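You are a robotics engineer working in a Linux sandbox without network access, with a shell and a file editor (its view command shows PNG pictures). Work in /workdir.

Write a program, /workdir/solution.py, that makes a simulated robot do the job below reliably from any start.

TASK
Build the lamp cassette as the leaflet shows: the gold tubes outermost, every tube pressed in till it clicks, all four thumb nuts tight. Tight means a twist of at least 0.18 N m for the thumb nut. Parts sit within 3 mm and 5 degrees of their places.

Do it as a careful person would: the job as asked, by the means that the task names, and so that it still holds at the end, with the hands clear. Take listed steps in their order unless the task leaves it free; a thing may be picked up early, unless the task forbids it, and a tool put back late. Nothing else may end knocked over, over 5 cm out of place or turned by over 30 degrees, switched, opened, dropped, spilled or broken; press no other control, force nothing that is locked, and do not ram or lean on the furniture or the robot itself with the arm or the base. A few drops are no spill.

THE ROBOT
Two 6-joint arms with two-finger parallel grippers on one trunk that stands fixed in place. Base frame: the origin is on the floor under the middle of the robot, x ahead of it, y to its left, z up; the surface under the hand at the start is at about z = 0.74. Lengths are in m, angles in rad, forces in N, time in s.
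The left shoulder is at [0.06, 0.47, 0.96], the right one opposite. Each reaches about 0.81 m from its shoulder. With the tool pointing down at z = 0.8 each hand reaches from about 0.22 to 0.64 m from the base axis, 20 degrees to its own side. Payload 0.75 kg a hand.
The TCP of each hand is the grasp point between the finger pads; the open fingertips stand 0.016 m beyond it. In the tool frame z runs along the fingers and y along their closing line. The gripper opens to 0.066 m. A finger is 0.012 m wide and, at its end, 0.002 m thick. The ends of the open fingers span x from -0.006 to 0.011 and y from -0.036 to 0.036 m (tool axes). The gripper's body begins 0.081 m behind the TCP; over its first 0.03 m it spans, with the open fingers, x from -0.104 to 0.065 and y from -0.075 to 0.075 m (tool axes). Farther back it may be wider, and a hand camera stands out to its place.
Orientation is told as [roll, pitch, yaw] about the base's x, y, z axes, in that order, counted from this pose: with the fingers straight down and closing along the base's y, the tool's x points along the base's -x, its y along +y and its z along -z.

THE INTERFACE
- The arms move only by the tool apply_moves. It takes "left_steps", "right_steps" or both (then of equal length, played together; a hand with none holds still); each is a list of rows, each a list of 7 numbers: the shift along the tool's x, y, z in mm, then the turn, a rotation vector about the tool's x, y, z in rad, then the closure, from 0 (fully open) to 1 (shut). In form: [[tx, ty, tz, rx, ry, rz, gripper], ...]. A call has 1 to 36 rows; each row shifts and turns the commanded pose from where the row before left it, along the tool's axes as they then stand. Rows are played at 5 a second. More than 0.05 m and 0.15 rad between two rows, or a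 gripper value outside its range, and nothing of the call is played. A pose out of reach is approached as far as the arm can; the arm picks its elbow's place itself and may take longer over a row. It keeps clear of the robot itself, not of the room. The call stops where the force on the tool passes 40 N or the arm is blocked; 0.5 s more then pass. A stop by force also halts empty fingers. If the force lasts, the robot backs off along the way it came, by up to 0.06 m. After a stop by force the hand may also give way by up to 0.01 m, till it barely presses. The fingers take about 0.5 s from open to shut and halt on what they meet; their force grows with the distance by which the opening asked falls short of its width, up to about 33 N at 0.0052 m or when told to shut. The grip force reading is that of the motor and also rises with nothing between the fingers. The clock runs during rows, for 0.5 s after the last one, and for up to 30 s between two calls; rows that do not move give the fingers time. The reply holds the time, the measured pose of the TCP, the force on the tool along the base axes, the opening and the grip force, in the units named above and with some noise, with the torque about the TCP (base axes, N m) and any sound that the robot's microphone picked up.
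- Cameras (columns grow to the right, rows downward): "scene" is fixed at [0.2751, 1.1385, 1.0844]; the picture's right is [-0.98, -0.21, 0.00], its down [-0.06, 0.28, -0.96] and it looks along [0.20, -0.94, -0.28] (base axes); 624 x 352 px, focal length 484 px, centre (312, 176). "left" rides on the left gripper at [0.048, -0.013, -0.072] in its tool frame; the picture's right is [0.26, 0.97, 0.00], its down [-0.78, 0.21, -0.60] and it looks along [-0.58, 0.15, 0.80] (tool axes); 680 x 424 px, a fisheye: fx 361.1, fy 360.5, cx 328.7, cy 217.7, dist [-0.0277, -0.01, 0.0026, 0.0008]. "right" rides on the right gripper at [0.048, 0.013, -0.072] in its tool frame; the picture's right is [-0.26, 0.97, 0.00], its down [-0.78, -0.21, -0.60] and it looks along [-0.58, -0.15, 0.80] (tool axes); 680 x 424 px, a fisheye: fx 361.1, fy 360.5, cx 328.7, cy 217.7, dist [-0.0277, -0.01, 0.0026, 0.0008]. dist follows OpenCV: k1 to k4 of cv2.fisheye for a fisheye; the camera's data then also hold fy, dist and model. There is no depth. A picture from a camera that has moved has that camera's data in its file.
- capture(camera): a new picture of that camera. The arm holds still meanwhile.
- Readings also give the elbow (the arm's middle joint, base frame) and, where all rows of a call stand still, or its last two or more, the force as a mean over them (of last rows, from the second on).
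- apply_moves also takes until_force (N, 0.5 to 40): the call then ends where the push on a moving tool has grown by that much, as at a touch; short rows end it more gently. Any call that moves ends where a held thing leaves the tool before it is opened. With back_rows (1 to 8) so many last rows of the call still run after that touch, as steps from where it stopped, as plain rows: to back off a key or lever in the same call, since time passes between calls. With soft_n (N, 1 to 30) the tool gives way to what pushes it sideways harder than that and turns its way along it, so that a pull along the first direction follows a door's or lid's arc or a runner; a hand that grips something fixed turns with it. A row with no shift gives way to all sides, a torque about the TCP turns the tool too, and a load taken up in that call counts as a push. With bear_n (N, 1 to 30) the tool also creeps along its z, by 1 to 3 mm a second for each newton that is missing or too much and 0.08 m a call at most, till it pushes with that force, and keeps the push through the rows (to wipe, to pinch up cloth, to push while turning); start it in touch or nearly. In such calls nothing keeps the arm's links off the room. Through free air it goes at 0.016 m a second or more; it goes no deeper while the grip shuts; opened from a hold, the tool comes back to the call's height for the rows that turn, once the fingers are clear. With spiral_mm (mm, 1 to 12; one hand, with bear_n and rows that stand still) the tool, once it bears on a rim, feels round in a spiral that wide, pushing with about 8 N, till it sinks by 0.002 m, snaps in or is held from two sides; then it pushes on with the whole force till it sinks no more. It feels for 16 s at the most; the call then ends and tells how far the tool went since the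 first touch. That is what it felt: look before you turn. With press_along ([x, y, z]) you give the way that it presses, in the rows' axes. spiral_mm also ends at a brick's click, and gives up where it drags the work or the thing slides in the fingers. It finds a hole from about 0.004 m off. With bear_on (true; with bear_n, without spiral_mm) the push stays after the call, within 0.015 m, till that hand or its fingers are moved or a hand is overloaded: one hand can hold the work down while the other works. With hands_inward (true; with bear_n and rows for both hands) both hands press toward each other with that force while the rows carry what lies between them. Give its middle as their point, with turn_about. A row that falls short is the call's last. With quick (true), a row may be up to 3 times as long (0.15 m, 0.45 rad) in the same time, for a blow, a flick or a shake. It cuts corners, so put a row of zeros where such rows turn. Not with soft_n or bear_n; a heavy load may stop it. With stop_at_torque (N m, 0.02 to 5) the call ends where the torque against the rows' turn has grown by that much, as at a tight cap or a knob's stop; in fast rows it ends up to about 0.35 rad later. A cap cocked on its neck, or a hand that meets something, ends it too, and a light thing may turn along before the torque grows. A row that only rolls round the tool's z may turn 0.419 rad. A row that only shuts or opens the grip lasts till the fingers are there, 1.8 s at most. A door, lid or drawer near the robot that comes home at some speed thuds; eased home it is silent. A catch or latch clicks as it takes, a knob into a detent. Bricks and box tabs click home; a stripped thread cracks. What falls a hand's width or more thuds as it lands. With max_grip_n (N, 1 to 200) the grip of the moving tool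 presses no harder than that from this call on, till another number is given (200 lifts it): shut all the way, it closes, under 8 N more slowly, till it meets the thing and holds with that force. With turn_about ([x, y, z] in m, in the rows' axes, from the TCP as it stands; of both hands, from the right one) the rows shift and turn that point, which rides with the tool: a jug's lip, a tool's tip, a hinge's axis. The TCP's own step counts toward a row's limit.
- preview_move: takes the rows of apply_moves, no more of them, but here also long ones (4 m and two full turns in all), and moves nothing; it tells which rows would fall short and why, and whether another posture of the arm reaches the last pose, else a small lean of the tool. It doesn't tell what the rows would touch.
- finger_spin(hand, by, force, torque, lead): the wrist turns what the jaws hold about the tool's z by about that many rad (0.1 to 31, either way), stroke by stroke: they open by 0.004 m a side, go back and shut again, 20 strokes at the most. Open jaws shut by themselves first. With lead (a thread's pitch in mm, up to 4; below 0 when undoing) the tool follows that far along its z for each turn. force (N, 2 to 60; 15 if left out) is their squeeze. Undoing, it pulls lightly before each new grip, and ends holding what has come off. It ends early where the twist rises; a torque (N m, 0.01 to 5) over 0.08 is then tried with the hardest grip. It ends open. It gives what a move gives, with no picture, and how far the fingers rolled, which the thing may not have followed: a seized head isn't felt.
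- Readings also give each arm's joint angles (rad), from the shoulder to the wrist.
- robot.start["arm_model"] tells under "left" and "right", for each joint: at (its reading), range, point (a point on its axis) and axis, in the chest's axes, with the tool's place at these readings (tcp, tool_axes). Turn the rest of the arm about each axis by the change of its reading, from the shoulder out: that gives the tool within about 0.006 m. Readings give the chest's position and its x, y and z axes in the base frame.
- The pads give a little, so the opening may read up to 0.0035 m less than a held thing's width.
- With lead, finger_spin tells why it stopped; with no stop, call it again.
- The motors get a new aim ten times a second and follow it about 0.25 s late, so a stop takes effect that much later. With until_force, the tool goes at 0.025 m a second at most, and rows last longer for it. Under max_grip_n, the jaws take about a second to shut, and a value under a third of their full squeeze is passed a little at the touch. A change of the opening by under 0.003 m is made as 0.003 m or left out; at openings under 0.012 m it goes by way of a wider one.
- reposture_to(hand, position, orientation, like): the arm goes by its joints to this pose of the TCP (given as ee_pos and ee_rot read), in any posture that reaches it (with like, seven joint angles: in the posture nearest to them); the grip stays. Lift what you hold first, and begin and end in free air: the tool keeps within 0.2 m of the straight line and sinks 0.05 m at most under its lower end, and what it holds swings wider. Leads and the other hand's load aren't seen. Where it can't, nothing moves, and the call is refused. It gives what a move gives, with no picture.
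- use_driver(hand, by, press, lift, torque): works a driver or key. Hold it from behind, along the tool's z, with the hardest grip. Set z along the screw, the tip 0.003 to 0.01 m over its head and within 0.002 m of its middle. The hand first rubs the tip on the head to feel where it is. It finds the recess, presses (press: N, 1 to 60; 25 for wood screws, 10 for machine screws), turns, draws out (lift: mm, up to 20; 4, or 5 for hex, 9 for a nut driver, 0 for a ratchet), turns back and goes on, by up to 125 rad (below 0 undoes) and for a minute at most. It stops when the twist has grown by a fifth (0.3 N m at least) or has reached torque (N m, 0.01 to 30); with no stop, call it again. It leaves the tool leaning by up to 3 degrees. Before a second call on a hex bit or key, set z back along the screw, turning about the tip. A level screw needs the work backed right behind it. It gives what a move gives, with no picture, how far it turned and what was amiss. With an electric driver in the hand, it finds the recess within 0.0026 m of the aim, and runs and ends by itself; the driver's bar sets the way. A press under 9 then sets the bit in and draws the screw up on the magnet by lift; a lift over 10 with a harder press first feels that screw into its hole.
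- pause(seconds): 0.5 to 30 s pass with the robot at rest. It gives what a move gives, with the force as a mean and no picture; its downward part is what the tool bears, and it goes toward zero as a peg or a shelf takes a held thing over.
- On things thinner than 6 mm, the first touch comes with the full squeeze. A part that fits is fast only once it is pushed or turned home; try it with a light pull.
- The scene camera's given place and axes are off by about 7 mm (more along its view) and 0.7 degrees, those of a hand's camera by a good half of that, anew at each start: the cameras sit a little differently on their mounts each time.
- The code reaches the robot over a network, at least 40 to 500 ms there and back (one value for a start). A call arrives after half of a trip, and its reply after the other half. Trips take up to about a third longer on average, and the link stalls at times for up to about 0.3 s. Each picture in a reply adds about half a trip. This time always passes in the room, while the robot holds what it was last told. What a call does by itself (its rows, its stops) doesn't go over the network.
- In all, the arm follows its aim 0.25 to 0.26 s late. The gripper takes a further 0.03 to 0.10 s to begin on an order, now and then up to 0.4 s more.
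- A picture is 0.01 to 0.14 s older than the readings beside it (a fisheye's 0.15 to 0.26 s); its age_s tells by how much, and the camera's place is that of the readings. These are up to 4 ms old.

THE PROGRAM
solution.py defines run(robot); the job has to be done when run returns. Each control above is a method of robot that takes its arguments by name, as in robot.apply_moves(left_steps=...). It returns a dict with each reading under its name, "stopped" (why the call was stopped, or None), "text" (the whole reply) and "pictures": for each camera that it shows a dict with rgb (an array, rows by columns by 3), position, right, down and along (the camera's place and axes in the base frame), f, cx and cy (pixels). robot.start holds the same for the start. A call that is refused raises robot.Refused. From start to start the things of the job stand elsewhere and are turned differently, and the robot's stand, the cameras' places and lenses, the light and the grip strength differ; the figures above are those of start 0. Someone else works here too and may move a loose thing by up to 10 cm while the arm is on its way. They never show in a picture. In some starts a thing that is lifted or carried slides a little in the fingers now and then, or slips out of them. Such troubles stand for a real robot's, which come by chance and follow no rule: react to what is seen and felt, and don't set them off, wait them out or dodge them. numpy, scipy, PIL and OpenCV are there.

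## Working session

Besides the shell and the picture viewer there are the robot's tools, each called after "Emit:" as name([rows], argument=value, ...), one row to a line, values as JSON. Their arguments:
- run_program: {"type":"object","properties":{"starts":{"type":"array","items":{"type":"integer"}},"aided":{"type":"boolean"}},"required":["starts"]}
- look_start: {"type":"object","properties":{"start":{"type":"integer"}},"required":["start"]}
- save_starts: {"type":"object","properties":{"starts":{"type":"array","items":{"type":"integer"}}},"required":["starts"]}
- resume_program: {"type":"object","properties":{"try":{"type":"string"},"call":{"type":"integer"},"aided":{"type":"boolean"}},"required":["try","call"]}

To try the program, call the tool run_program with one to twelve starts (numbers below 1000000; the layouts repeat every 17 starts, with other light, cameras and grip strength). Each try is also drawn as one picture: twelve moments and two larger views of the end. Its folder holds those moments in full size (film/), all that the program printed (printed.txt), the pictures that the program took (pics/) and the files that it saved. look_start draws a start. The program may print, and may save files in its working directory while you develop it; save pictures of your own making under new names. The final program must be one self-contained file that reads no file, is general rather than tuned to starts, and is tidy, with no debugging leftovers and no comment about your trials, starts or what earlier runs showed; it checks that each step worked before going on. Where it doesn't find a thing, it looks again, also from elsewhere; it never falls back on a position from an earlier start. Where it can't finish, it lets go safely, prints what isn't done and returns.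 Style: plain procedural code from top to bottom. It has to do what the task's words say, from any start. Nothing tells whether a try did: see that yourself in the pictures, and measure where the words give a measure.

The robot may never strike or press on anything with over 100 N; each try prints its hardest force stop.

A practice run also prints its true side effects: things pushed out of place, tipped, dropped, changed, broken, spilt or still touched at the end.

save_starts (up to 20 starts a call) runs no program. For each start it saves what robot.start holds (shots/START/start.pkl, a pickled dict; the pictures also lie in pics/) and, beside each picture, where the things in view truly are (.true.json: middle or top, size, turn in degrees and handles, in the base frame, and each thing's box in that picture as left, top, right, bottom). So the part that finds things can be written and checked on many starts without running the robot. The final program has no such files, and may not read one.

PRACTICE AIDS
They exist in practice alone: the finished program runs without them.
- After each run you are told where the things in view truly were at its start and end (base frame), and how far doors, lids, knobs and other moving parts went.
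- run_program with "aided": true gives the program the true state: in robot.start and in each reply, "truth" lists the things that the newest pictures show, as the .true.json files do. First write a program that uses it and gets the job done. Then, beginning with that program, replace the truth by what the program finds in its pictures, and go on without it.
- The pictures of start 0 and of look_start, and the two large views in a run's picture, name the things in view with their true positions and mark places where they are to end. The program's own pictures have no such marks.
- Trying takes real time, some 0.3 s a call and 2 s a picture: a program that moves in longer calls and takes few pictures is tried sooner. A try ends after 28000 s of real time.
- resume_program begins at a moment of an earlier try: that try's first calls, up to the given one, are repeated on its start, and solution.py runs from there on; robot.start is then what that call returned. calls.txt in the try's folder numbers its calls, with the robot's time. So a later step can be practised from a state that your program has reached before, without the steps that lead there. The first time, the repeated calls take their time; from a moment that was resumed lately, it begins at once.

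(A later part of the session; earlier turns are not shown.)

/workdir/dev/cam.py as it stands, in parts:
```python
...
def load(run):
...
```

```bash
cd /workdir; cat src/f_motion.py dev/wrap.py x/common.py
```

```text
# ---------------------------------------------------------------- moving the arms

SESSION = {}
OPENING = 0.066
STIFFNESS = np.array([250.0, 240.0, 260.0, 80.0, 80.0, 80.0])
CRUISE = TABLE + 0.125


def reach_of(arm, q):
    return np.hypot(*wrist_of(arm, linkage(arm, q)[0])[:2])


def lags(arm, q):
    """By how much each joint's reading exceeds its aim while it is falling, and while it is rising."""
    return arm["lags"] + np.array([[2.8, 6 + 75 * reach_of(arm, q), 9, 3, 2.5, 2], [-2, 2, -7, -2, -4, -2]]) * 1e-3


def note(reply):
    SESSION["reply"] = reply
    SESSION["heard"] += reply["text"]
    for hand, arm in ARMS.items():
        arm.update(width=reply[hand + "_grip_width"], q=joints_for(arm, read_pose(reply, hand)))
    return reply


def rows_between(arm, start, end, pace):
    """Rows that take the commanded pose straight through joint space, at a share of the greatest speed."""
    count = max(1, int(np.abs(end - start).max() / 0.3))
    while True:
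        poses = [linkage(arm, q)[0] for q in np.linspace(start, end, count + 1)]
        steps = [inverse(a) @ b for a, b in zip(poses, poses[1:])]
        rows = np.array([np.r_[step[:3, 3] / MM, turn_of(step), arm["grip"]] for step in steps])
        excess = max(np.linalg.norm(rows[:, :3], axis=1).max() / 48 / pace, np.linalg.norm(rows[:, 3:6], axis=1).max() / 0.145)
        if excess <= 1:
            return rows.tolist()
        count = max(count + 1, int(count * excess))


def play(arm, aims, rest=0, pace=1.0, **options):
    """Commands the joint aims one after the other, then some rows that stand still. False if it was cut short."""
    rows = []
    for aim in aims:
        rows += rows_between(arm, arm["aim"], aim, pace)
        arm["aim"] = np.array(aim)
    rows += [[0.0] * 6 + [arm["grip"]]] * rest
    for first in range(0, len(rows), 36):
        reply = note(SESSION["robot"].apply_moves(**{arm["name"] + "_steps": rows[first:first + 36]}, **options))
        if reply["stopped"] or "out of reach" in reply["text"]:
            arm["aim"] = arm["q"]
            return False
    return True


def aims_along(arm, goals):
    """Aims that lead the joints through the goals: each stretch first takes up the play that friction leaves."""
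    aims, start, lag = [], arm["q"], arm["q"] - arm["aim"]
    for goal in goals:
        falling, rising = lags(arm, goal)
        way = np.sign(goal - start) * (np.abs(goal - start) > 0.0012)
        wanted = np.where(way > 0, rising, np.where(way < 0, falling, np.clip(lag, rising + 0.001, falling - 0.001)))
        if np.abs(wanted - lag).max() > 0.012 and np.abs(goal - start).max() > 0.008:
            aims.append(start - (0.8 * wanted + 0.2 * lag))
        start, lag = goal, wanted
        aims.append(goal - lag)
    return aims, way


def follow(arm, goals, pace=1.0, learn=True, **options):
    """Takes the joints to these readings in turn."""
    return play(arm, aims_along(arm, goals)[0], 1, pace, **options)


def readings_for(arm, tool):
    """The joint readings at which the tool truly stands in this pose."""
    q = joints_for(arm, frame(-FILTER["x"][arm["stand"]]) @ tool)
    return q - joint_errors(arm, q) @ FILTER["x"]


def tool_at(place, yaw=0.0, lean=0.0):
    """The tool pointing down, turned by yaw, its fingers leaning away from its camera by lean."""
    return frame(place, rot_z(yaw) @ rot_y(-lean) @ DOWN)


def raised(pose, height):
    return frame([0, 0, height]) @ pose


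def line_to(arm, tool):
    """Joint readings along the straight way to a pose, in stretches that shorten towards the end."""
    start = pose_of(arm)
    shift, spin = tool[:3, 3] - start[:3, 3], turn_of(inverse(start) @ tool)
    length = np.linalg.norm(shift) + 0.1 * np.linalg.norm(spin)
    rests = np.r_[np.arange(12 * MM, length - 8 * MM, 25 * MM)[::-1], 0] / max(length, MM)
    return [readings_for(arm, frame(tool[:3, 3] - rest * shift, tool[:3, :3] @ turn(-rest * spin))) for rest in rests]


def glide(arm, tool, pace=0.4, **options):
    return follow(arm, line_to(arm, tool), pace, **options)


def run_up(arm, goal, height):
    """The joints' way down to the goal from straight above it. Each joint turns, and always the same way round."""
    tool, points, axes = linkage(arm, goal)
    speeds = np.cross(axes, tool[:3, 3] - points).T
    way = np.array([5, 0, 18, 0, 0, 10]) * 1e-3
    way[[1, 3, 4]] = np.linalg.solve(speeds[:, [1, 3, 4]], [0, 0, -height] - speeds @ way)
    return way


def arrive(arm, tool, before=(), height=0.02, learn=True):
    """Comes down to a pose by the joints, always with the same run-up, so that friction leaves each the same lag."""
    goal = readings_for(arm, tool)
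    if not follow(arm, list(before) + [goal - run_up(arm, goal, height)], learn=False):
        return False
    aim = goal - arm["arrival"] - np.array([-2.6, 22 * reach_of(arm, goal) - 7, -5, 3, 6, -2.5]) * 1e-3
    pose, like = linkage(arm, aim)[0], np.zeros(7)
    like[JOINTS] = aim * arm["signs"]
    angles = Rotation.from_matrix(pose[:3, :3] @ DOWN).as_euler("xyz")
    reply = note(SESSION["robot"].reposture_to(hand=arm["name"], position=pose[:3, 3].tolist(),
                                               orientation=angles.tolist(), like=like.tolist()))
    arm["aim"] = arm["q"] if reply["stopped"] else aim
    if learn and not reply["stopped"]:
        arm["arrival"] = np.clip(arm["arrival"] + 0.6 * (arm["q"] - goal), -0.015, 0.015)
    return not reply["stopped"]


def miss(arm, tool):
    """How far the tool is from a pose: sideways, with some weight for height and turn."""
    here = pose_of(arm)
    return np.linalg.norm(np.r_[(here - tool)[:3, 3] * [1, 1, 0.4], 0.04 * turn_of(inverse(tool) @ here)])


def settle(arm, tool, within=0.7 * MM):
    for _ in range(4):
        if miss(arm, tool) < within:
            break
        if not arrive(arm, tool):
            return False
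    return True


def travel(arm, tool):
    """Goes up to a safe height, across, and down to a pose."""
    here = pose_of(arm)
    goals = line_to(arm, raised(here, CRUISE - here[2, 3])) if here[2, 3] < CRUISE - 0.01 else []
    return arrive(arm, tool, goals + [readings_for(arm, raised(tool, max(CRUISE - tool[2, 3], 0.02)))])


def lower(arm, depth, **options):
    """Goes on straight down from an arrival."""
    command = linkage(arm, arm["aim"])[0]
    depths = np.linspace(0, depth, 2 + int(depth / (4 * MM)))[1:]
    return play(arm, [joints_for(arm, raised(command, -step)) for step in depths], 1, **options)


def bearing_aim(arm, force):
    """The change of the aims that makes the tool push with this force."""
    tool, points, axes = linkage(arm, arm["q"])
    return np.cross(axes, tool[:3, 3] - points) @ force / STIFFNESS


def set_opening(arm, width, **options):
    arm["grip"] = float(np.clip(1 - width / OPENING, 0, 1))
    return play(arm, [], 1, **options)


def look(arm):
    note(SESSION["robot"].pause(seconds=0.5))
    return make_view(arm, SESSION["robot"].capture(camera=arm["name"])["pictures"][arm["name"]])


def set_up(robot):
    SESSION.update(robot=robot, reply=robot.start, heard="")
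    FILTER.update(x=np.zeros(0), P=np.zeros((0, 0)))
    THINGS.clear()
    for hand in HANDS:
        set_up_arm(robot.start, hand)


import pickle as _pk,traceback as _tb,zlib as _z
np.set_printoptions(precision=2,suppress=True,linewidth=200)
LOG=[];TAG=['']
def _extra(r): return [l for l in r['text'].split('\n') if l and not l.startswith(('time','stops so far','left_','right_','chest','left joints allow','right joints allow'))]
class _Proxy:
    def __init__(s,robot): s.r=robot;s.start=robot.start;s.Refused=robot.Refused;LOG.append(('start',robot.start,None))
    def __getattr__(s,n):
        def f(**k):
            r=getattr(s.r,n)(**k);LOG.append((TAG[0],r,(n,k)))
            if n!='capture' and (_extra(r) or r['stopped']): print('   [%d t=%.0f %s]'%(len(LOG)-1,r['time'],n),r['stopped'] or '',' | '.join(_extra(r)))
            return r
        return f
def say(*a): print('[%d t=%.0f]'%(len(LOG)-1,SESSION['reply']['time']),*a)
_run=run
def run(robot):
    try: _run(_Proxy(robot))
    except Exception: print(_tb.format_exc())
    _pk.dump(LOG,open('log.pkl','wb'))


import pickle
W={}
def from_truth(robot,s=8):
    T=robot.start['truth'];W.update(tubes=[],covers=[],nuts=[])
    for t in T:
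        n=t['name'];c=np.array(t['centre']);R=rot_z(t['yaw']*DEG);sh=(s,s,0.2);tl=(0.05,0.05,2)
        if 'housing' in n: th=W['housing']=new_thing('housing',housing_shape());c[2]=TABLE
        elif 'cradle' in n: th=W['cradle']=new_thing('cradle',cradle_shape());c[2]=TABLE
        elif 'guard' in n: th=W['guard']=new_thing('guard',guard_shape());c[2]=TABLE
        elif 'cover' in n: th=new_thing('cover',cover_shape());W['covers'].append(th);c[2]=TABLE
        elif 'nut' in n: th=new_thing('nut',nut_shape());W['nuts'].append(th);c[2]=TABLE;tl=(0.05,0.05,0)
        else: continue
        put(th,None,frame(c,R),sh,tl)
    cr=W['cradle']
    for t in T:
        if 'tube' in t['name']:
            col=t['name'].split()[0];th=new_thing(col,tube_shape(col));W['tubes'].append(th)
            p=carry(inverse(cr['base']),t['centre']);k=round(p[1]/MM/PITCH+2.5)
            put(th,cr,frame(np.array([0,(k-2.5)*PITCH,TUBE_IN_CRADLE])*MM),(1,0.3,0.2),(0,0.1,0.2))
    W['covers'].sort(key=lambda t:-t['base'][1,3])
def checkpoint(name):
    pickle.dump((ARMS,THINGS,FILTER,W),open('ck_%s.pkl'%name,'wb'));say('checkpoint',name)
def restore(robot,run,name):
    a,t,f,w=pickle.load(open('/workdir/runs/%s/ck_%s.pkl'%(run,name),'rb'))
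    ARMS.update(a);THINGS[:]=t;FILTER.update(f);W.update(w);SESSION.update(robot=robot,reply=robot.start,heard='')
def cal(a):
    x=FILTER['x'];return 'off %s sag %s stand %s seat %s %s lens %s'%(x[a['offset']]/DEG,x[a['sag']]/DEG,x[a['stand']]/MM,x[a['seat'][:3]]/MM,x[a['seat'][3:]]/DEG,x[a['lens']]*[1,1,1,1,100])
def six(p): return np.r_[p[:3,3]/MM,turn_of(p)/DEG]
def truth(name,reply=None):
    return [(t['centre'],t['yaw'],t['tilt']) for t in (reply or SESSION['reply']).get('truth',[]) if name in t['name']]
def park(arm): travel(arm,tool_at([0.27,np.sign(arm['shoulder'][1])*0.45,1.0],0,0))
def see(arm,*groups,tag=None):
    if tag: TAG[0]=tag
    v=look(arm);out=[]
    for g in groups:
        g=g if isinstance(g,list) else [g];b=inverse(pose_of(arm))@pose_of(g[0]);q=fit(v,g);a=inverse(pose_of(arm))@pose_of(g[0])
        out.append('%s %s %s'%(g[0]['name'],q and '%.2f'%q,np.round((a-b)[:3,3]/MM,1)))
    say('see',TAG[0],' | '.join(out));LOG[-1]+=(dict(x=FILTER['x'].copy(),T=[(t['name'],pose_of(t)) for t in THINGS if is_known(t)],tool=pose_of(arm)),);return v
def start_up(robot,right=False):
    set_up(robot);from_truth(robot);L=ARMS['left'];R=ARMS['right'];H=W['housing']
    for a in (L,R): fit(make_view(a,robot.start['pictures'][a['name']]),a['fingers'])
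    if right:
        for y in (-0.05,-0.22,-0.42):
            follow(R,[readings_for(R,tool_at([0.27,y,1.02],0,-10*DEG))]);see(R,H,W['guard'],W['covers'][1])
    else: park(R)
    for y in (0.08,0.26,0.44):
        follow(L,[readings_for(L,tool_at([0.27,y,1.02],0,-10*DEG))]);see(L,H,[W['cradle']]+W['tubes'],W['covers'][0],*W['nuts'])
    say(cal(L))
def force(arm): return np.array(SESSION['reply'][arm['name']+'_ft_force'])
def hold(arm,th,centre=True,shift=(1,1,1),tilt=(1,1,1)):
    b=inverse(pose_of(arm))@pose_of(th)
    put(th,arm,b,shift,tilt)
def best_tool(arm,cands):
    def cost(t):
        q=joints_for(arm,t);return abs(q[5])+1e3*max(0,np.linalg.norm(wrist_of(arm,t))-0.59)
    return min(cands,key=cost)
def strain(arm,tool):
    q=readings_for(arm,tool);span=np.linalg.norm(wrist_of(arm,tool))
    if span>0.59 or (q<arm['limits'][:,0]+0.1).any() or (q>arm['limits'][:,1]-0.1).any(): return 1e6
    return (max(0,span-0.55)/0.02)**2+(q[5]/2.4)**4
def choose(arm,th,grips,parent,seats):
    best=(1e9,)
    for p,yaw,w,extra in grips:
        for lean in range(-20,41,5):
            g=tool_at(np.array(p)*MM,yaw*DEG,lean*DEG)
            for s in seats:
                c=strain(arm,pose_of(th)@g)+strain(arm,pose_of(parent)@s@g)+(lean/12)**2+extra
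                if c<best[0]: best=(c,g,w,s,yaw,lean)
    say('choose',th['name'],'cost %.1f yaw %d lean %d'%(best[0],best[4],best[5]));return best[1:4]
def rel(a,b): return inverse(pose_of(a))@pose_of(b)
def pick(arm,th,g,w,**opt):
    arm['grip']=1-min(w+20,66)*MM/OPENING
    travel(arm,raised(pose_of(th)@g,0.045));see(arm,th,tag='hover')
    settle(arm,raised(pose_of(th)@g,0.02));see(arm,th,tag='near')
    settle(arm,pose_of(th)@g,0.8*MM);say('at',six(inverse(pose_of(th)@g)@pose_of(arm)))
    set_opening(arm,0,**opt);say('width',arm['width'],SESSION['reply'][arm['name']+'_finger_force'])
    b=rel(arm,th);b=frame([0,-(b@g)[1,3],0])@b;put(th,arm,b,(1,1,0.7),(1,1,1.5))
    glide(arm,raised(pose_of(arm),0.05),learn=False);see(arm,th,tag='lifted');say('in hand',six(rel(arm,th)@g))
def tool_for(arm,th,parent,s): return pose_of(parent)@s@inverse(rel(arm,th))
def err(th,parent,s): return six(inverse(s)@rel(parent,th))
def tr(name,near):
    T=[t for t in LOG[-1][1].get('truth',[]) if name in t['name']]
    if not T: return None
    t=min(T,key=lambda t:np.linalg.norm(np.array(t['centre'])-near));return t['centre'],t['yaw'],t['tilt']
def over(arm,th,H,s,hs):
    travel(arm,raised(tool_for(arm,th,H,s),hs[0]));see(arm,H,th,tag='over')
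    for h in hs[1:]:
        settle(arm,raised(tool_for(arm,th,H,s),h),0.7*MM);see(arm,H,th,tag='h%d'%(h*1000));say('err',err(th,H,s),tr(th['name'],pose_of(th)[:3,3]))
def guard_job(R):
    H=W['housing'];G=W['guard']
    g,w,s=choose(R,G,[((0,0,21),y,11 if y%180==0 else 38.6,0 if y%180==0 else 1) for y in (0,90,180,270)],H,[frame([0,0,GUARD_SEAT*MM],rot_z(y)) for y in (0,np.pi)])
    pick(R,G,g,w);over(R,G,H,s,(0.04,0.02,0.011));W['s']=s;checkpoint('guard')
    for h in (0.005,0,-0.004):
        glide(R,raised(tool_for(R,G,H,s),h),learn=False);see(R,H,G,tag='h%d'%(h*1000));say('err',err(G,H,s),force(R),tr('guard',pose_of(G)[:3,3]))
    set_opening(R,(w+16)*MM);put(G,H,rel(H,G),(1,1,1),(1,1,1));glide(R,raised(pose_of(R),0.05));see(R,H,G,tag='end');say('err',err(G,H,s),tr('guard',pose_of(G)[:3,3]))
def cover_seat(a): return frame(np.array([a*(STUD_X-HOLE_X),0,COVER_SEAT])*MM,rot_z(0 if a>0 else np.pi))

def align(arm,th,H,s,h,groups,within=0.5*MM,n=5):
    for k in range(n):
        arrive(arm,raised(tool_for(arm,th,H,s),h));see(arm,*groups,tag='gate');m=miss(arm,raised(tool_for(arm,th,H,s),h));say('err',err(th,H,s),'miss %.2f'%(m/MM))
        if m<within: break
def resync(arm): arm['aim']=arm['q'];arm['arrived']=False
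def tq(arm): return np.array(SESSION['reply'][arm['name']+'_torque'])@pose_of(arm)[:3,2]
def gate(arm,th,H,s,h,groups,pts,within=0.6*MM,n=6):
    for k in range(n):
        arrive(arm,raised(tool_for(arm,th,H,s),h));see(arm,*groups,tag='gate')
        d=carry(inverse(s)@rel(H,th),pts)-pts;m=np.linalg.norm(d[:,:2],axis=1).max();say('err',err(th,H,s),'miss %.2f'%(m/MM))
        if m<within+0.08*MM*k: break
    return d[:,2].mean()
def roll(arm,by,**opt):
    n=int(np.ceil(abs(by)/0.41));q6=arm['q'][5]
    r=note(SESSION['robot'].apply_moves(**{arm['name']+'_steps':[[0,0,0,0,0,by/n,arm['grip']]]*n},**opt))
    arm['aim']=arm['q'].copy() if r['stopped'] else arm['aim']+[0,0,0,0,0,by]
    return r
```

```bash
cd /workdir; cat x/nut4.py x/tube1.py x/survey.py; cat dev/core.py dev/ov.py dev/s2.py; ls shots; ls runs
```

```text
def run(robot):
    restore(robot,'030_start16','turned');L=ARMS['left'];H=W['housing'];C=W['covers'][0];s=W['s'];N=W['N']
    put(N,H,raised(s,-0.012),(0.5,0.5,1),(0.3,0.3,0))
    for k in range(7):
        set_opening(L,0.036);roll(L,-2.7-L['aim'][5]);yaw=heading(pose_of(L)@frame(axes=DOWN))
        arrive(L,tool_at(pose_of(N)[:3,3]+[0,0,0.0225],yaw),learn=False);loosen(N,(0,0,1),(0,0,0));see(L,[H,C],N,tag='open');say(err(N,H,s)[:3],tr('nut',pose_of(N)[:3,3]),rel(N,L)[:3,3]/MM)
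        set_opening(L,0);t=[]
        for j in range(6):
            r=roll(L,0.9,stop_at_torque=0.12);t.append((L['q'][5],tq(L)))
            if r['stopped'] or 'twist' in r['text']: break
        say(np.array(t).T.round(3).tolist(),L['width'])
        if j<5 or r['stopped']: break
    checkpoint('snug')
    TAG[0]='snug';look(L);say(tr('nut',pose_of(N)[:3,3]),tr('housing',pose_of(N)[:3,3]))
    for j in range(12):
        if L['q'][5]>2.9: break
        r=roll(L,0.1);note(robot.pause(seconds=0.5));say('q6 %.3f tq %.3f'%(L['q'][5],tq(L)),force(L))
        if j%3==2: look(L);say(tr('nut',pose_of(N)[:3,3]),tr('housing',pose_of(N)[:3,3]))
def run(robot):
    start_up(robot);L=ARMS['left'];H=W['housing'];C=W['cradle']
    tube=min((t for t in W['tubes'] if t['name']=='ruby'),key=lambda t:pose_of(t)[0,3])
    g=lambda y:tool_at([0,0,7*MM],y)
    k=min((0,np.pi),key=lambda y:abs(joints_for(L,pose_of(tube)@g(y))[5]))
    L['grip']=1-0.030/OPENING
    travel(L,raised(pose_of(tube)@g(k),0.04));see(L,L['fingers'],[C]+W['tubes'],tube,tag='hover')
    settle(L,raised(pose_of(tube)@g(k),0.012));see(L,[C]+W['tubes'],tube,tag='near')
    settle(L,pose_of(tube)@g(k));see(L,C,tube,tag='at');say('tube in tool',six(inverse(pose_of(L))@pose_of(tube)))
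    set_opening(L,0);say('width',L['width'],SESSION['reply']['left_finger_force'],force(L))
    hold(L,tube);see(L,C,tube,tag='shut');say('tube in tool',six(tube['base']),six(inverse(pose_of(L))@pose_of(tube)))
    glide(L,raised(pose_of(L),0.04));loosen(tube,(0.3,0.3,0.5),(0,2,1));see(L,C,tube,tag='lifted');say('tube in tool',six(inverse(pose_of(L))@pose_of(tube)),truth('ruby'))
    slots=[frame(np.array([0,-0.5*PITCH,TUBE_IN_CLIPS])*MM,rot_z(y)) for y in (0,np.pi)]
    tool=lambda s:pose_of(H)@s@inverse(inverse(pose_of(L))@pose_of(tube))
    s=min(slots,key=lambda s:abs(joints_for(L,tool(s))[5]))
    travel(L,raised(tool(s),0.045));see(L,H,tube,tag='over')
    for h in (0.025,0.015):
        settle(L,raised(tool(s),h));see(L,H,tube,tag='h%d'%(h*1000));say('err',six(inverse(pose_of(H)@s)@pose_of(tube)))
    W.update(tube=tube,s=s);checkpoint('above')
    for h in (0.010,0.006,0.002,-0.002,-0.006):
        glide(L,raised(tool(s),h),learn=h>0.008);loosen(tube,(0.1,0.1,0.3),(0,0.5,0.3));see(L,H,tube,tag='h%d'%(h*1000));say('err',six(inverse(pose_of(H)@s)@pose_of(tube)),force(L),truth('ruby',LOG[-1][1])[:1])
    checkpoint('down');a0=L['aim']
    for F in (5,10,15,20,25):
        ok=play(L,[a0+bearing_aim(L,[0,0,-F])],2,0.3);loosen(tube,(0.1,0.1,0.5),(0,0.5,0.3));see(L,H,tube,tag='F%d'%F);say('err',six(inverse(pose_of(H)@s)@pose_of(tube)),force(L),six(inverse(pose_of(L))@pose_of(tube))[:3])
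        if not ok: break
    play(L,[a0],1);set_opening(L,0.03);put(tube,H,s,(1,1,2),(0,1,1));glide(L,raised(pose_of(L),0.05));see(L,H,tube,tag='end');say(six(inverse(pose_of(H)@s)@pose_of(tube)))
def run(robot):
    set_up(robot);L,R=ARMS['left'],ARMS['right']
    for arm,ys in((R,(-0.05,-0.22,-0.42)),(L,(0.08,0.26,0.44,0.62))):
        for y in ys:
            q=readings_for(arm,tool_at([0.27,y,1.02],0,-10*DEG));TAG[0]='S'
            follow(arm,[q],1);e=(arm['q']-q)*1000
            follow(arm,[q],1);say(e,(arm['q']-q)*1000)
            look(arm)
import glob,pickle,sys,os,time
for _f in sorted(glob.glob('/workdir/src/[a-y]_*.py')): exec(compile(open(_f).read(),_f,'exec'))
np.set_printoptions(precision=2,suppress=True,linewidth=200)
def reset(start):
    ARMS.clear();THINGS.clear();FILTER.update(x=np.zeros(0),P=np.zeros((0,0)))
    for h in HANDS: set_up_arm(start,h)
def pics(run):
    L=pickle.load(open(f'/workdir/runs/{run}/log.pkl','rb'));out=[];last=L[0][1]
    for e in L[1:]:
        r=e[1]
        if 'left_ee_pos' in r: last=r
        for c,p in r.get('pictures',{}).items(): out.append(dict(tag=e[0],cam=c,pic=p,r=last,truth=r.get('truth')))
    return L[0][1],out
def viewof(e):
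    a=ARMS[e['cam']];a['width']=e['r'][e['cam']+'_grip_width'];return make_view(a,e['pic'])
def canvas(view,sc=1.5):
    im=(255*(view['rgb'][:,:,::-1]/255.)**0.7).astype(np.uint8)
    return cv2.resize(im,None,fx=sc,fy=sc,interpolation=cv2.INTER_CUBIC)
def dots(im,view,uv,good=None):
    sc=im.shape[1]/view['size'][0]
    for i,p in enumerate(uv): cv2.circle(im,(int((p[0]+.5)*sc*16-8),int((p[1]+.5)*sc*16-8)),13,(0,255,0) if good is None or good[i]>0.4 else (255,0,255),-1,cv2.LINE_AA,4)
    return im
def sheet(ims,cols,out,rot=True):
    ims=[i[::-1,::-1] if rot else i for i in ims]
    while len(ims)%cols: ims.append(ims[0]*0)
    cv2.imwrite(out,np.vstack([np.hstack(ims[i:i+cols]) for i in range(0,len(ims),cols)]))
def cal(a):
    x=FILTER['x'];return 'off %s sag %s stand %s seat %s %s lens %s'%(x[a['offset']]/DEG,x[a['sag']]/DEG,x[a['stand']]/MM,x[a['seat'][:3]]/MM,x[a['seat'][3:]]/DEG,x[a['lens']]*[1,1,1,1,100])
# ov.py run out tags... : overlay the logged estimates on logged pictures
exec(open('/workdir/dev/core.py').read())
run,out=sys.argv[1:3];idx=[int(a) for a in sys.argv[3:]]
G=pickle.load(open(f'runs/{run}/log.pkl','rb'));ims=[]
ck=sorted(glob.glob(f'runs/{run}/ck_*.pkl'))[0];a,t,f,w=pickle.load(open(ck,'rb'));ARMS.update(a);FILTER.update(f)
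for i in idx:
    e=G[i];cam=e[2][1]['camera'];arm=ARMS[cam];last=[x[1] for x in G[:i] if 'left_ee_pos' in x[1]][-1];arm['width']=last[cam+'_grip_width']
    v=make_view(arm,e[1]['pictures'][cam]);FILTER['x']=e[3]['x'].copy();THINGS[:]=t
    for th,(n,p) in zip(THINGS,e[3]['T']): th.update(parent=None,base=p);FILTER['x'][th['slot']]=0
    im=canvas(v,1.6)
    for th in THINGS:
        try: px,nr,st,sl=expected_edges(v,[th],5)
        except Exception: continue
        if len(px): pl,sc=edge_candidates(v,px,nr,st,4);dots(im,v,px,agreement(pl,sc,np.zeros(len(px)),1.0).max(1))
    ims.append(im)
sheet(ims,min(len(ims),2),out)
exec(open('/workdir/dev/core.py').read())
sys.path.insert(0,'dev');import map as M
def make():
    H=new_thing('housing',housing_shape(),24);C=new_thing('cradle',cradle_shape(),16);G=new_thing('guard',guard_shape(),4)
    for k in range(6): put(new_thing('ruby',tube_shape('ruby'),8),C,frame(np.array([0,(k-2.5)*PITCH,TUBE_IN_CRADLE])*MM),(1,0.3,0.2),(0,0.1,0.2))
    return H,C,G,new_thing('cover',cover_shape(),3,2*np.pi),new_thing('nut',nut_shape(),13,0)
for s in sys.argv[1:]:
    st,P=pics('009_start'+s);reset(st);K=make();T=M.things(int(s));print('start',s)
    for th in K:
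        o=[];t0=time.time()
        for i,e in enumerate(P):
            v=viewof(e)
            for sc,p in sightings(v,th)[:4]:
                sh=share_shown(v,th,p)
                if sh<0.7: continue
                m=remember();adopt(v,th,p);q=fit(v,family(th));p2=pose_of(th);recall(m)
                d=min((np.linalg.norm(p[:2,3]-t['centre'][:2]),t['yaw']) for t in T if th['name'] in t['name'])
                per=th['period']/DEG or 1;dy=(heading(p2)/DEG-d[1]+per/2)%per-per/2
                o.append('%d:%.2f/%.2f/%s%s'%(i,sc,sh,q and '%.2f'%q,'(%.0f,%.0f)'%(d[0]/MM,dy) if d[0]<0.07 else 'X'))
        print('  %-8s %.1fs'%(th['name'],time.time()-t0),' '.join(o))
0
1
10
11
12
13
14
15
16
2
3
4
5
6
7
8
9
002_start1
003_start0
004_start15
005_start3
006_start4
007_start15
007_start3
008_start15
009_start0
009_start1
009_start10
009_start11
009_start12
009_start13
009_start14
009_start3
009_start4
009_start5
009_start7
009_start9
010_start16
011_start16
012_start16
013_start16
014_start16
015_start16
016_start16
017_start16
018_start16
019_start16
020_start16
021_start16
022_start16
023_start16
024_start16
025_start16
026_start16
027_start16
028_start16
029_start16
030_start16
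031_start16
```

View /workdir/start0/pics/000_scene.png

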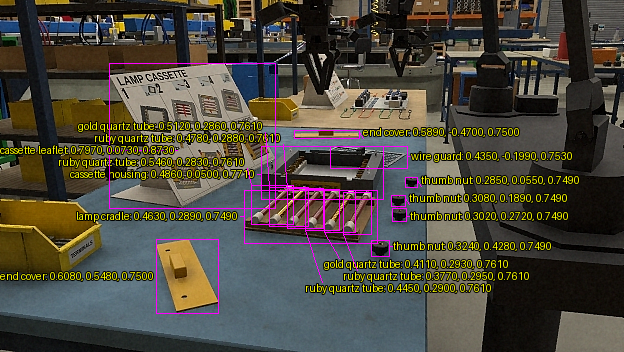

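```bash
cd /workdir; cat dev/map.py dev/room.py; ls v | tail -30; python3 -c "
import json;print(json.dumps(json.load(open('shots/0/pics/000_scene.true.json')))[:2500])" || ls shots/0 shots/0/pics
```

```text
import json,numpy as np,cv2,glob,sys
def things(s):
    T={}
    for c in ('scene','left','right'):
        for t in json.load(open(f'/workdir/shots/{s}/pics/000_{c}.true.json'))['things']: T[(t['name'],tuple(t['centre']))]=t
    return list(T.values())
if __name__=='__main__':
  ims=[]
  for s in range(17):
    im=np.full((250,400,3),255,np.uint8);sc=280
    P=lambda x,y:(int(215-y*sc),int(265-x*sc))
    for sy in (0.47,-0.47): cv2.circle(im,P(0.06,sy),int(0.57*sc),(200,200,255),1)
    for t in things(s):
        c=np.array(t['centre']);a=np.radians(t['yaw']);R=np.array([[np.cos(a),-np.sin(a)],[np.sin(a),np.cos(a)]]);h=np.array(t['size'][:2])/2
        if 'tube' in t['name']: continue
        col={'cassette housing':(0,0,0),'wire guard':(255,0,0),'end cover':(0,160,220),'thumb nut':(0,0,255),'lamp cradle':(0,90,130)}.get(t['name'],(150,150,150))
        cv2.polylines(im,[np.array([P(*(c[:2]+R@(h*k))) for k in ((1,1),(1,-1),(-1,-1),(-1,1))])],True,col,1)
        if 'housing' in t['name']:
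            for k in ((1,1),(1,-1),(-1,-1),(-1,1)): cv2.circle(im,P(*(c[:2]+R@(np.array([0.11,0.08])*k))),2,(0,150,0),-1)
    cv2.putText(im,str(s),(5,20),0,0.7,(0,0,0),2);cv2.line(im,P(0.2,0.8),P(0.2,-0.7),(220,220,220));cv2.line(im,P(0.3,0.8),P(0.3,-0.7),(220,220,220));cv2.line(im,P(0.1,0),P(0.9,0),(220,220,220))
    cv2.rectangle(im,(0,0),(399,249),(0,0,0));ims.append(im)
  ims+= [ims[0]*0+255]*3
  cv2.imwrite('v/map.png',np.vstack([np.hstack(ims[i:i+4]) for i in range(0,20,4)]))
import sys;sys.path.insert(0,'dev')
from map import *
def outline(t):
    a=np.radians(t['yaw']);R=np.array([[np.cos(a),-np.sin(a)],[np.sin(a),np.cos(a)]]);h=np.array(t['size'][:2])/2;u=np.linspace(-1,1,60);o=np.ones(60)
    return np.array(t['centre'][:2])+(np.vstack([np.c_[u,o],np.c_[u,-o],np.c_[o,u],np.c_[-o,u]])*h)@R.T
def room(c,d,half,hl,T,m=0.008):
    best=(0.5,'')
    for t in T:
        p=outline(t)-c;al=p@d-half;la=np.abs(p@[-d[1],d[0]])-hl;k=(al>0)&(la<m)
        if k.any(): best=min(best,(al[k].min()-m,t['name'][-6:]))
    return best
SL,SR=np.array([0.06,0.47]),np.array([0.06,-0.47])
for s in range(17):
    T=things(s);H=[t for t in T if 'housing' in t['name']][0];c=np.array(H['centre'][:2]);a=np.radians(H['yaw'])
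    ax=[np.array([np.cos(a+k*np.pi/2),np.sin(a+k*np.pi/2)]) for k in range(4)];hs=[0.125,0.117]*2
    k=int(np.argmin([d[0] for d in ax]));j=int(np.argmin([d[1] for d in ax]))
    O=[t for t in T if any(n in t['name'] for n in('cradle','guard','cover'))];N=[t for t in T if 'nut' in t['name']]
    edge=min(t['centre'][0] for t in N)-0.04
    want=max(0,c[0]-max(edge+0.105,0.36));r=room(c,ax[k],hs[k],hs[j],O);n=room(c,ax[k],hs[k],hs[j],N)
    c1=c+ax[k]*min(want/-ax[k][0],r[0]);st=[c1+ax[0]*0.11*u+ax[1]*0.08*v for u in(1,-1) for v in (1,-1)]
    print('%2d edge %.2f want %.3f room %.3f %-6s nuts %.3f -> %.3f %.3f right room %.3f guardR %.3f studs L %s R %s'%(s,edge,want,*r,n[0],*c1,room(c1,ax[j],hs[j],hs[k],O)[0],np.linalg.norm(c1-SR),*[np.round(sorted(np.linalg.norm(p-S) for p in st),2) for S in(SL,SR)]))
C.png
G.png
T.png
a.png
b.png
c.png
map.png
o.png
s.png
s1.png
sc0.png
sc1.png
sc2.png
{"time_s": 0.0, "things": [{"name": "cassette housing", "centre": [0.486, 0.05, 0.771], "size": [0.25, 0.234, 0.063], "yaw": 180.0, "tilt": 0, "foot_top_z": [0.74, 0.803], "box": [261, 146, 383, 199]}, {"name": "wire guard", "centre": [0.435, -0.199, 0.753], "size": [0.156, 0.224, 0.026], "yaw": -107.0, "tilt": 0, "foot_top_z": [0.74, 0.766], "box": [330, 146, 407, 168]}, {"name": "end cover", "centre": [0.608, 0.548, 0.75], "size": [0.054, 0.223, 0.02], "yaw": 36.0, "tilt": 0, "foot_top_z": [0.74, 0.76], "box": [156, 239, 218, 313]}, {"name": "end cover", "centre": [0.589, -0.47, 0.75], "size": [0.054, 0.223, 0.02], "yaw": 101.0, "tilt": 0, "foot_top_z": [0.74, 0.76], "box": [294, 130, 359, 138]}, {"name": "gold quartz tube", "centre": [0.411, 0.293, 0.761], "size": [0.19, 0.016, 0.016], "yaw": -94.0, "tilt": 11, "foot_top_z": [0.751, 0.77], "box": [324, 190, 355, 232]}, {"name": "ruby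 quartz tube", "centre": [0.377, 0.295, 0.761], "size": [0.19, 0.016, 0.016], "yaw": -94.0, "tilt": 11, "foot_top_z": [0.751, 0.77], "box": [343, 192, 371, 234]}, {"name": "ruby quartz tube", "centre": [0.445, 0.29, 0.761], "size": [0.19, 0.016, 0.016], "yaw": -94.0, "tilt": 11, "foot_top_z": [0.751, 0.77], "box": [305, 189, 339, 230]}, {"name": "ruby quartz tube", "centre": [0.546, 0.283, 0.761], "size": [0.19, 0.016, 0.016], "yaw": -94.0, "tilt": 11, "foot_top_z": [0.751, 0.77], "box": [251, 185, 293, 224]}, {"name": "ruby quartz tube", "centre": [0.478, 0.288, 0.761], "size": [0.19, 0.016, 0.016], "yaw": -94.0, "tilt": 11, "foot_top_z": [0.751, 0.77], "box": [287, 188, 323, 228]}, {"name": "gold quartz tube", "centre": [0.512, 0.286, 0.761], "size": [0.19, 0.016, 0.016], "yaw": -94.0, "tilt": 11, "foot_top_z": [0.751, 0.77], "box": [269, 187, 308, 226]}, {"name": "thumb nut", "centre": [0.324, 0.428, 0.749], "size": [0.026, 0.025, 0.018], "yaw": -132.0, "tilt": 0, "foot_top_z": [0.74, 0.758], "box": [371, 240, 389, 256]}, {"name": "thumb nut", "centre": [0.308, 0.189, 0.749], "size": [0.026, 0.025, 0.018], "yaw": 96.0, "tilt": 0, "foot_top_z": [0.74, 0.758], "box": [391, 195, 405, 206]}, {"name": "thumb nut", "centre": [0.285, 0.055, 0.749], "size": [0.026, 0.025, 0.018], "yaw": -25.0, "tilt": 0, "foot_top_z": [0.74, 0.758], "box": [405, 177, 417, 187]}, {"name": "thumb nut", "centre": [0.302, 0.272, 0.749], "size": [0.026, 0.025, 0.018], "yaw": 18.0, "tilt": 0, "foot_top_z": [0.74, 0.758], "box": [392, 208, 406, 221]}, {"name": "lamp cradle", "centre": [0.463, 0.289, 0.7
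```

```bash
cd /workdir; python3 dev/map.py; python3 dev/room.py; cat dev/ex.py dev/sheet.py; cat runs/031_start16/printed.txt | head -60
```

```text
 0 edge 0.24 want 0.126 room 0.500        nuts 0.051 -> 0.360 0.050 right room 0.017 guardR 0.600 studs L [0.39 0.53 0.53 0.65] R [0.48 0.6  0.63 0.73]
 1 edge 0.30 want 0.128 room 0.500        nuts 0.037 -> 0.408 0.108 right room 0.035 guardR 0.675 studs L [0.37 0.51 0.53 0.64] R [0.54 0.62 0.75 0.81]
 2 edge 0.21 want 0.073 room 0.500        nuts 0.046 -> 0.360 0.063 right room 0.066 guardR 0.611 studs L [0.37 0.49 0.56 0.64] R [0.48 0.56 0.68 0.75]
 3 edge 0.27 want 0.086 room 0.500        nuts 0.500 -> 0.374 0.100 right room 0.042 guardR 0.651 studs L [0.35 0.47 0.53 0.62] R [0.52 0.61 0.72 0.79]
 4 edge 0.30 want 0.094 room 0.500        nuts 0.500 -> 0.409 0.166 right room 0.151 guardR 0.725 studs L [0.34 0.47 0.49 0.59] R [0.6  0.66 0.81 0.86]
 5 edge 0.20 want 0.083 room 0.500        nuts 0.038 -> 0.360 0.040 right room 0.011 guardR 0.591 studs L [0.39 0.49 0.59 0.66] R [0.46 0.56 0.65 0.73]
 6 edge 0.27 want 0.108 room 0.500        nuts 0.041 -> 0.377 0.045 right room 0.063 guardR 0.605 studs L [0.4  0.52 0.57 0.67] R [0.47 0.55 0.68 0.74]
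 7 edge 0.21 want 0.083 room 0.500        nuts 0.043 -> 0.360 0.103 right room 0.023 guardR 0.647 studs L [0.34 0.45 0.53 0.61] R [0.51 0.6  0.71 0.78]
 8 edge 0.21 want 0.086 room 0.500        nuts 0.024 -> 0.360 0.084 right room 0.015 guardR 0.630 studs L [0.35 0.46 0.55 0.62] R [0.49 0.6  0.69 0.77]
 9 edge 0.28 want 0.126 room 0.500        nuts 0.039 -> 0.386 0.105 right room 0.028 guardR 0.661 studs L [0.36 0.5  0.52 0.62] R [0.54 0.66 0.69 0.79]
10 edge 0.30 want 0.077 room 0.500        nuts 0.500 -> 0.404 0.096 right room 0.035 guardR 0.662 studs L [0.37 0.5  0.55 0.64] R [0.53 0.62 0.72 0.8 ]
11 edge 0.25 want 0.124 room 0.500        nuts 0.500 -> 0.360 0.081 right room 0.079 guardR 0.627 studs L [0.36 0.46 0.55 0.63] R [0.54 0.58 0.7  0.73]
12 edge 0.30 want 0.115 room 0.500        nuts 0.500 -> 0.406 0.151 right room 0.004 guardR 0.711 studs L [0.33 0.45 0.53 0.61] R [0.57 0.69 0.75 0.85]
13 edge 0.24 want 0.122 room 0.500        nuts 0.040 -> 0.360 0.019 right room 0.055 guardR 0.574 studs L [0.41 0.5  0.61 0.68] R [0.44 0.55 0.63 0.71]
14 edge 0.31 want 0.101 room 0.500        nuts 0.012 -> 0.415 0.088 right room 0.024 guardR 0.661 studs L [0.39 0.52 0.56 0.66] R [0.54 0.66 0.69 0.79]
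15 edge 0.16 want 0.000 room 0.500        nuts 0.500 -> 0.325 0.153 right room 0.012 guardR 0.677 studs L [0.28 0.42 0.45 0.55] R [0.57 0.66 0.72 0.8 ]
16 edge 0.21 want 0.039 room 0.500        nuts 0.500 -> 0.360 0.075 right room 0.023 guardR 0.622 studs L [0.37 0.51 0.52 0.63] R [0.5  0.62 0.66 0.75]
import sys,pickle,cv2,os
run=sys.argv[1];os.makedirs(f'd/{run}',exist_ok=True)
L=pickle.load(open(f'runs/{run}/log.pkl','rb'));i=0
for e in L[1:]:
    for c,p in e[1].get('pictures',{}).items():
        cv2.imwrite(f'd/{run}/{i:03d}_{e[0]}.png',p['rgb'][:,:,::-1]);i+=1
print(sorted(os.listdir(f'd/{run}')))
import sys,cv2,numpy as np
# sheet.py out cols scale rot files...
out,cols,sc,rot=sys.argv[1],int(sys.argv[2]),float(sys.argv[3]),int(sys.argv[4])
ims=[]
for f in sys.argv[5:]:
    im=cv2.imread(f)
    if rot: im=im[::-1,::-1].copy()
    im=cv2.resize(im,None,fx=sc,fy=sc,interpolation=cv2.INTER_CUBIC if sc>1 else cv2.INTER_AREA)
    cv2.putText(im,f.split('/')[-1][:-4],(4,14),0,0.45,(0,255,0),1)
    ims.append(im)
H=max(i.shape[0] for i in ims);W=max(i.shape[1] for i in ims)
ims=[cv2.copyMakeBorder(i,0,H-i.shape[0],0,W-i.shape[1],0) for i in ims]
while len(ims)%cols: ims.append(ims[0]*0)
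cv2.imwrite(out,np.vstack([np.hstack(ims[i:i+cols]) for i in range(0,len(ims),cols)]))
[6 t=160] see open housing 0.73 [-3.8  0.1 -0.9] | nut 0.91 [-1.5  0.7  0.2]
[6 t=160] [ -1.34   0.67 -12.06] ([0.509, 0.154, 0.8], -153.0, 0) [ 3.63 -2.19 21.79]
[13 t=169] [[-1.798, -0.903, 0.002, 0.901, 1.804, 2.7], [-0.086, -0.11, -0.052, -0.051, -0.021, 0.001]] 0.0248
[19 t=177] see open housing 0.77 [ 0.2 -0.2 -0.1] | nut 0.86 [0.  0.1 0.7]
[19 t=177] [ -1.37   0.63 -12.77] ([0.509, 0.154, 0.799], -102.0, 0) [-0.13  1.91 21.55]
[26 t=186] [[-1.799, -0.901, 0.005, 0.907, 1.802, 2.71], [-0.068, -0.051, 0.001, -0.022, -0.125, -0.09]] 0.0243
[32 t=194] see open housing 0.67 [-1.5  0.5 -0.4] | nut 0.86 [-0.6  0.1  0.2]
[32 t=194] [ -1.48   0.75 -12.82] ([0.507, 0.156, 0.798], -47.0, 0) [ 1.78  0.13 21.36]
[39 t=204] [[-1.803, -0.898, -0.007, 0.9, 1.796, 2.695], [-0.068, -0.073, -0.032, -0.08, -0.018, -0.101]] 0.0248
[45 t=212] see open housing 0.74 [-0.3  0.5  0.3] | nut 0.88 [-0.3 -0.1  1.6]
[45 t=212] [ -1.44   0.8  -14.37] ([0.507, 0.156, 0.797], 4.0, 0) [ 0.78  0.52 22.83]
[52 t=222] [[-1.8, -0.898, -0.006, 0.906, 1.803, 2.701], [-0.01, 0.028, -0.037, -0.033, 0.006, -0.069]] 0.0243
[58 t=230] see open housing 0.76 [-0.2 -0.  -0.3] | nut 0.89 [-0.1 -0.1  0.7]
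[58 t=230] [ -1.39   0.81 -15.1 ] ([0.507, 0.156, 0.797], 58.0, 0) [ 0.05  1.09 20.74]
   [60 t=233 apply_moves] stopped in row 3 (left hand): the torque grew by the amount asked; the commanded pose is now the measured one stopped in row 3 (left hand): the torque grew by the amount asked; the commanded pose is now the measured one
[60 t=233] [[-2.312], [0.321]] 0.0243
[60 t=233] checkpoint snug
[62 t=234] ([0.507, 0.156, 0.797], 29.0, 0) ([0.398, 0.076, 0.771], 0.0, 0)
[64 t=236] q6 -2.269 tq -0.383 [10.2 -7.5  2.8]
[66 t=238] q6 -2.172 tq -0.413 [ 7.6 -5.9  0.1]
[68 t=240] q6 -2.075 tq -0.518 [-9.4  6.3 -3.9]
[70 t=242] ([0.507, 0.156, 0.797], 21.0, 0) ([0.397, 0.076, 0.771], 0.0, 0)
[72 t=244] q6 -1.974 tq -0.392 [ 4.5 -2.3  1.2]
[74 t=246] q6 -1.863 tq -0.272 [ 5.2 -3.6  0.9]
[76 t=248] q6 -1.766 tq -0.281 [-5.5  5.4 -4.5]
[78 t=249] ([0.507, 0.156, 0.797], 19.0, 0) ([0.397, 0.076, 0.771], 0.0, 0)
[80 t=252] q6 -1.653 tq -0.200 [ 2.9 -0.3 -1.4]
[82 t=254] q6 -1.559 tq -0.310 [-11.8   9.4  -5.5]
[84 t=256] q6 -1.473 tq -0.520 [ 0.1  1.9 -3.2]
[86 t=257] ([0.507, 0.157, 0.797], 18.0, 0) ([0.397, 0.076, 0.771], 0.0, 0)
[88 t=259] q6 -1.373 tq -0.500 [-2.4  4.8 -4.9]
[90 t=261] q6 -1.276 tq -0.479 [ 6.8 -2.  -3.7]
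[92 t=263] q6 -1.167 tq -0.298 [12.1 -3.7 -2.8]
[94 t=265] ([0.506, 0.158, 0.797], 17.0, 0) ([0.397, 0.077, 0.771], 1.0, 0)
```

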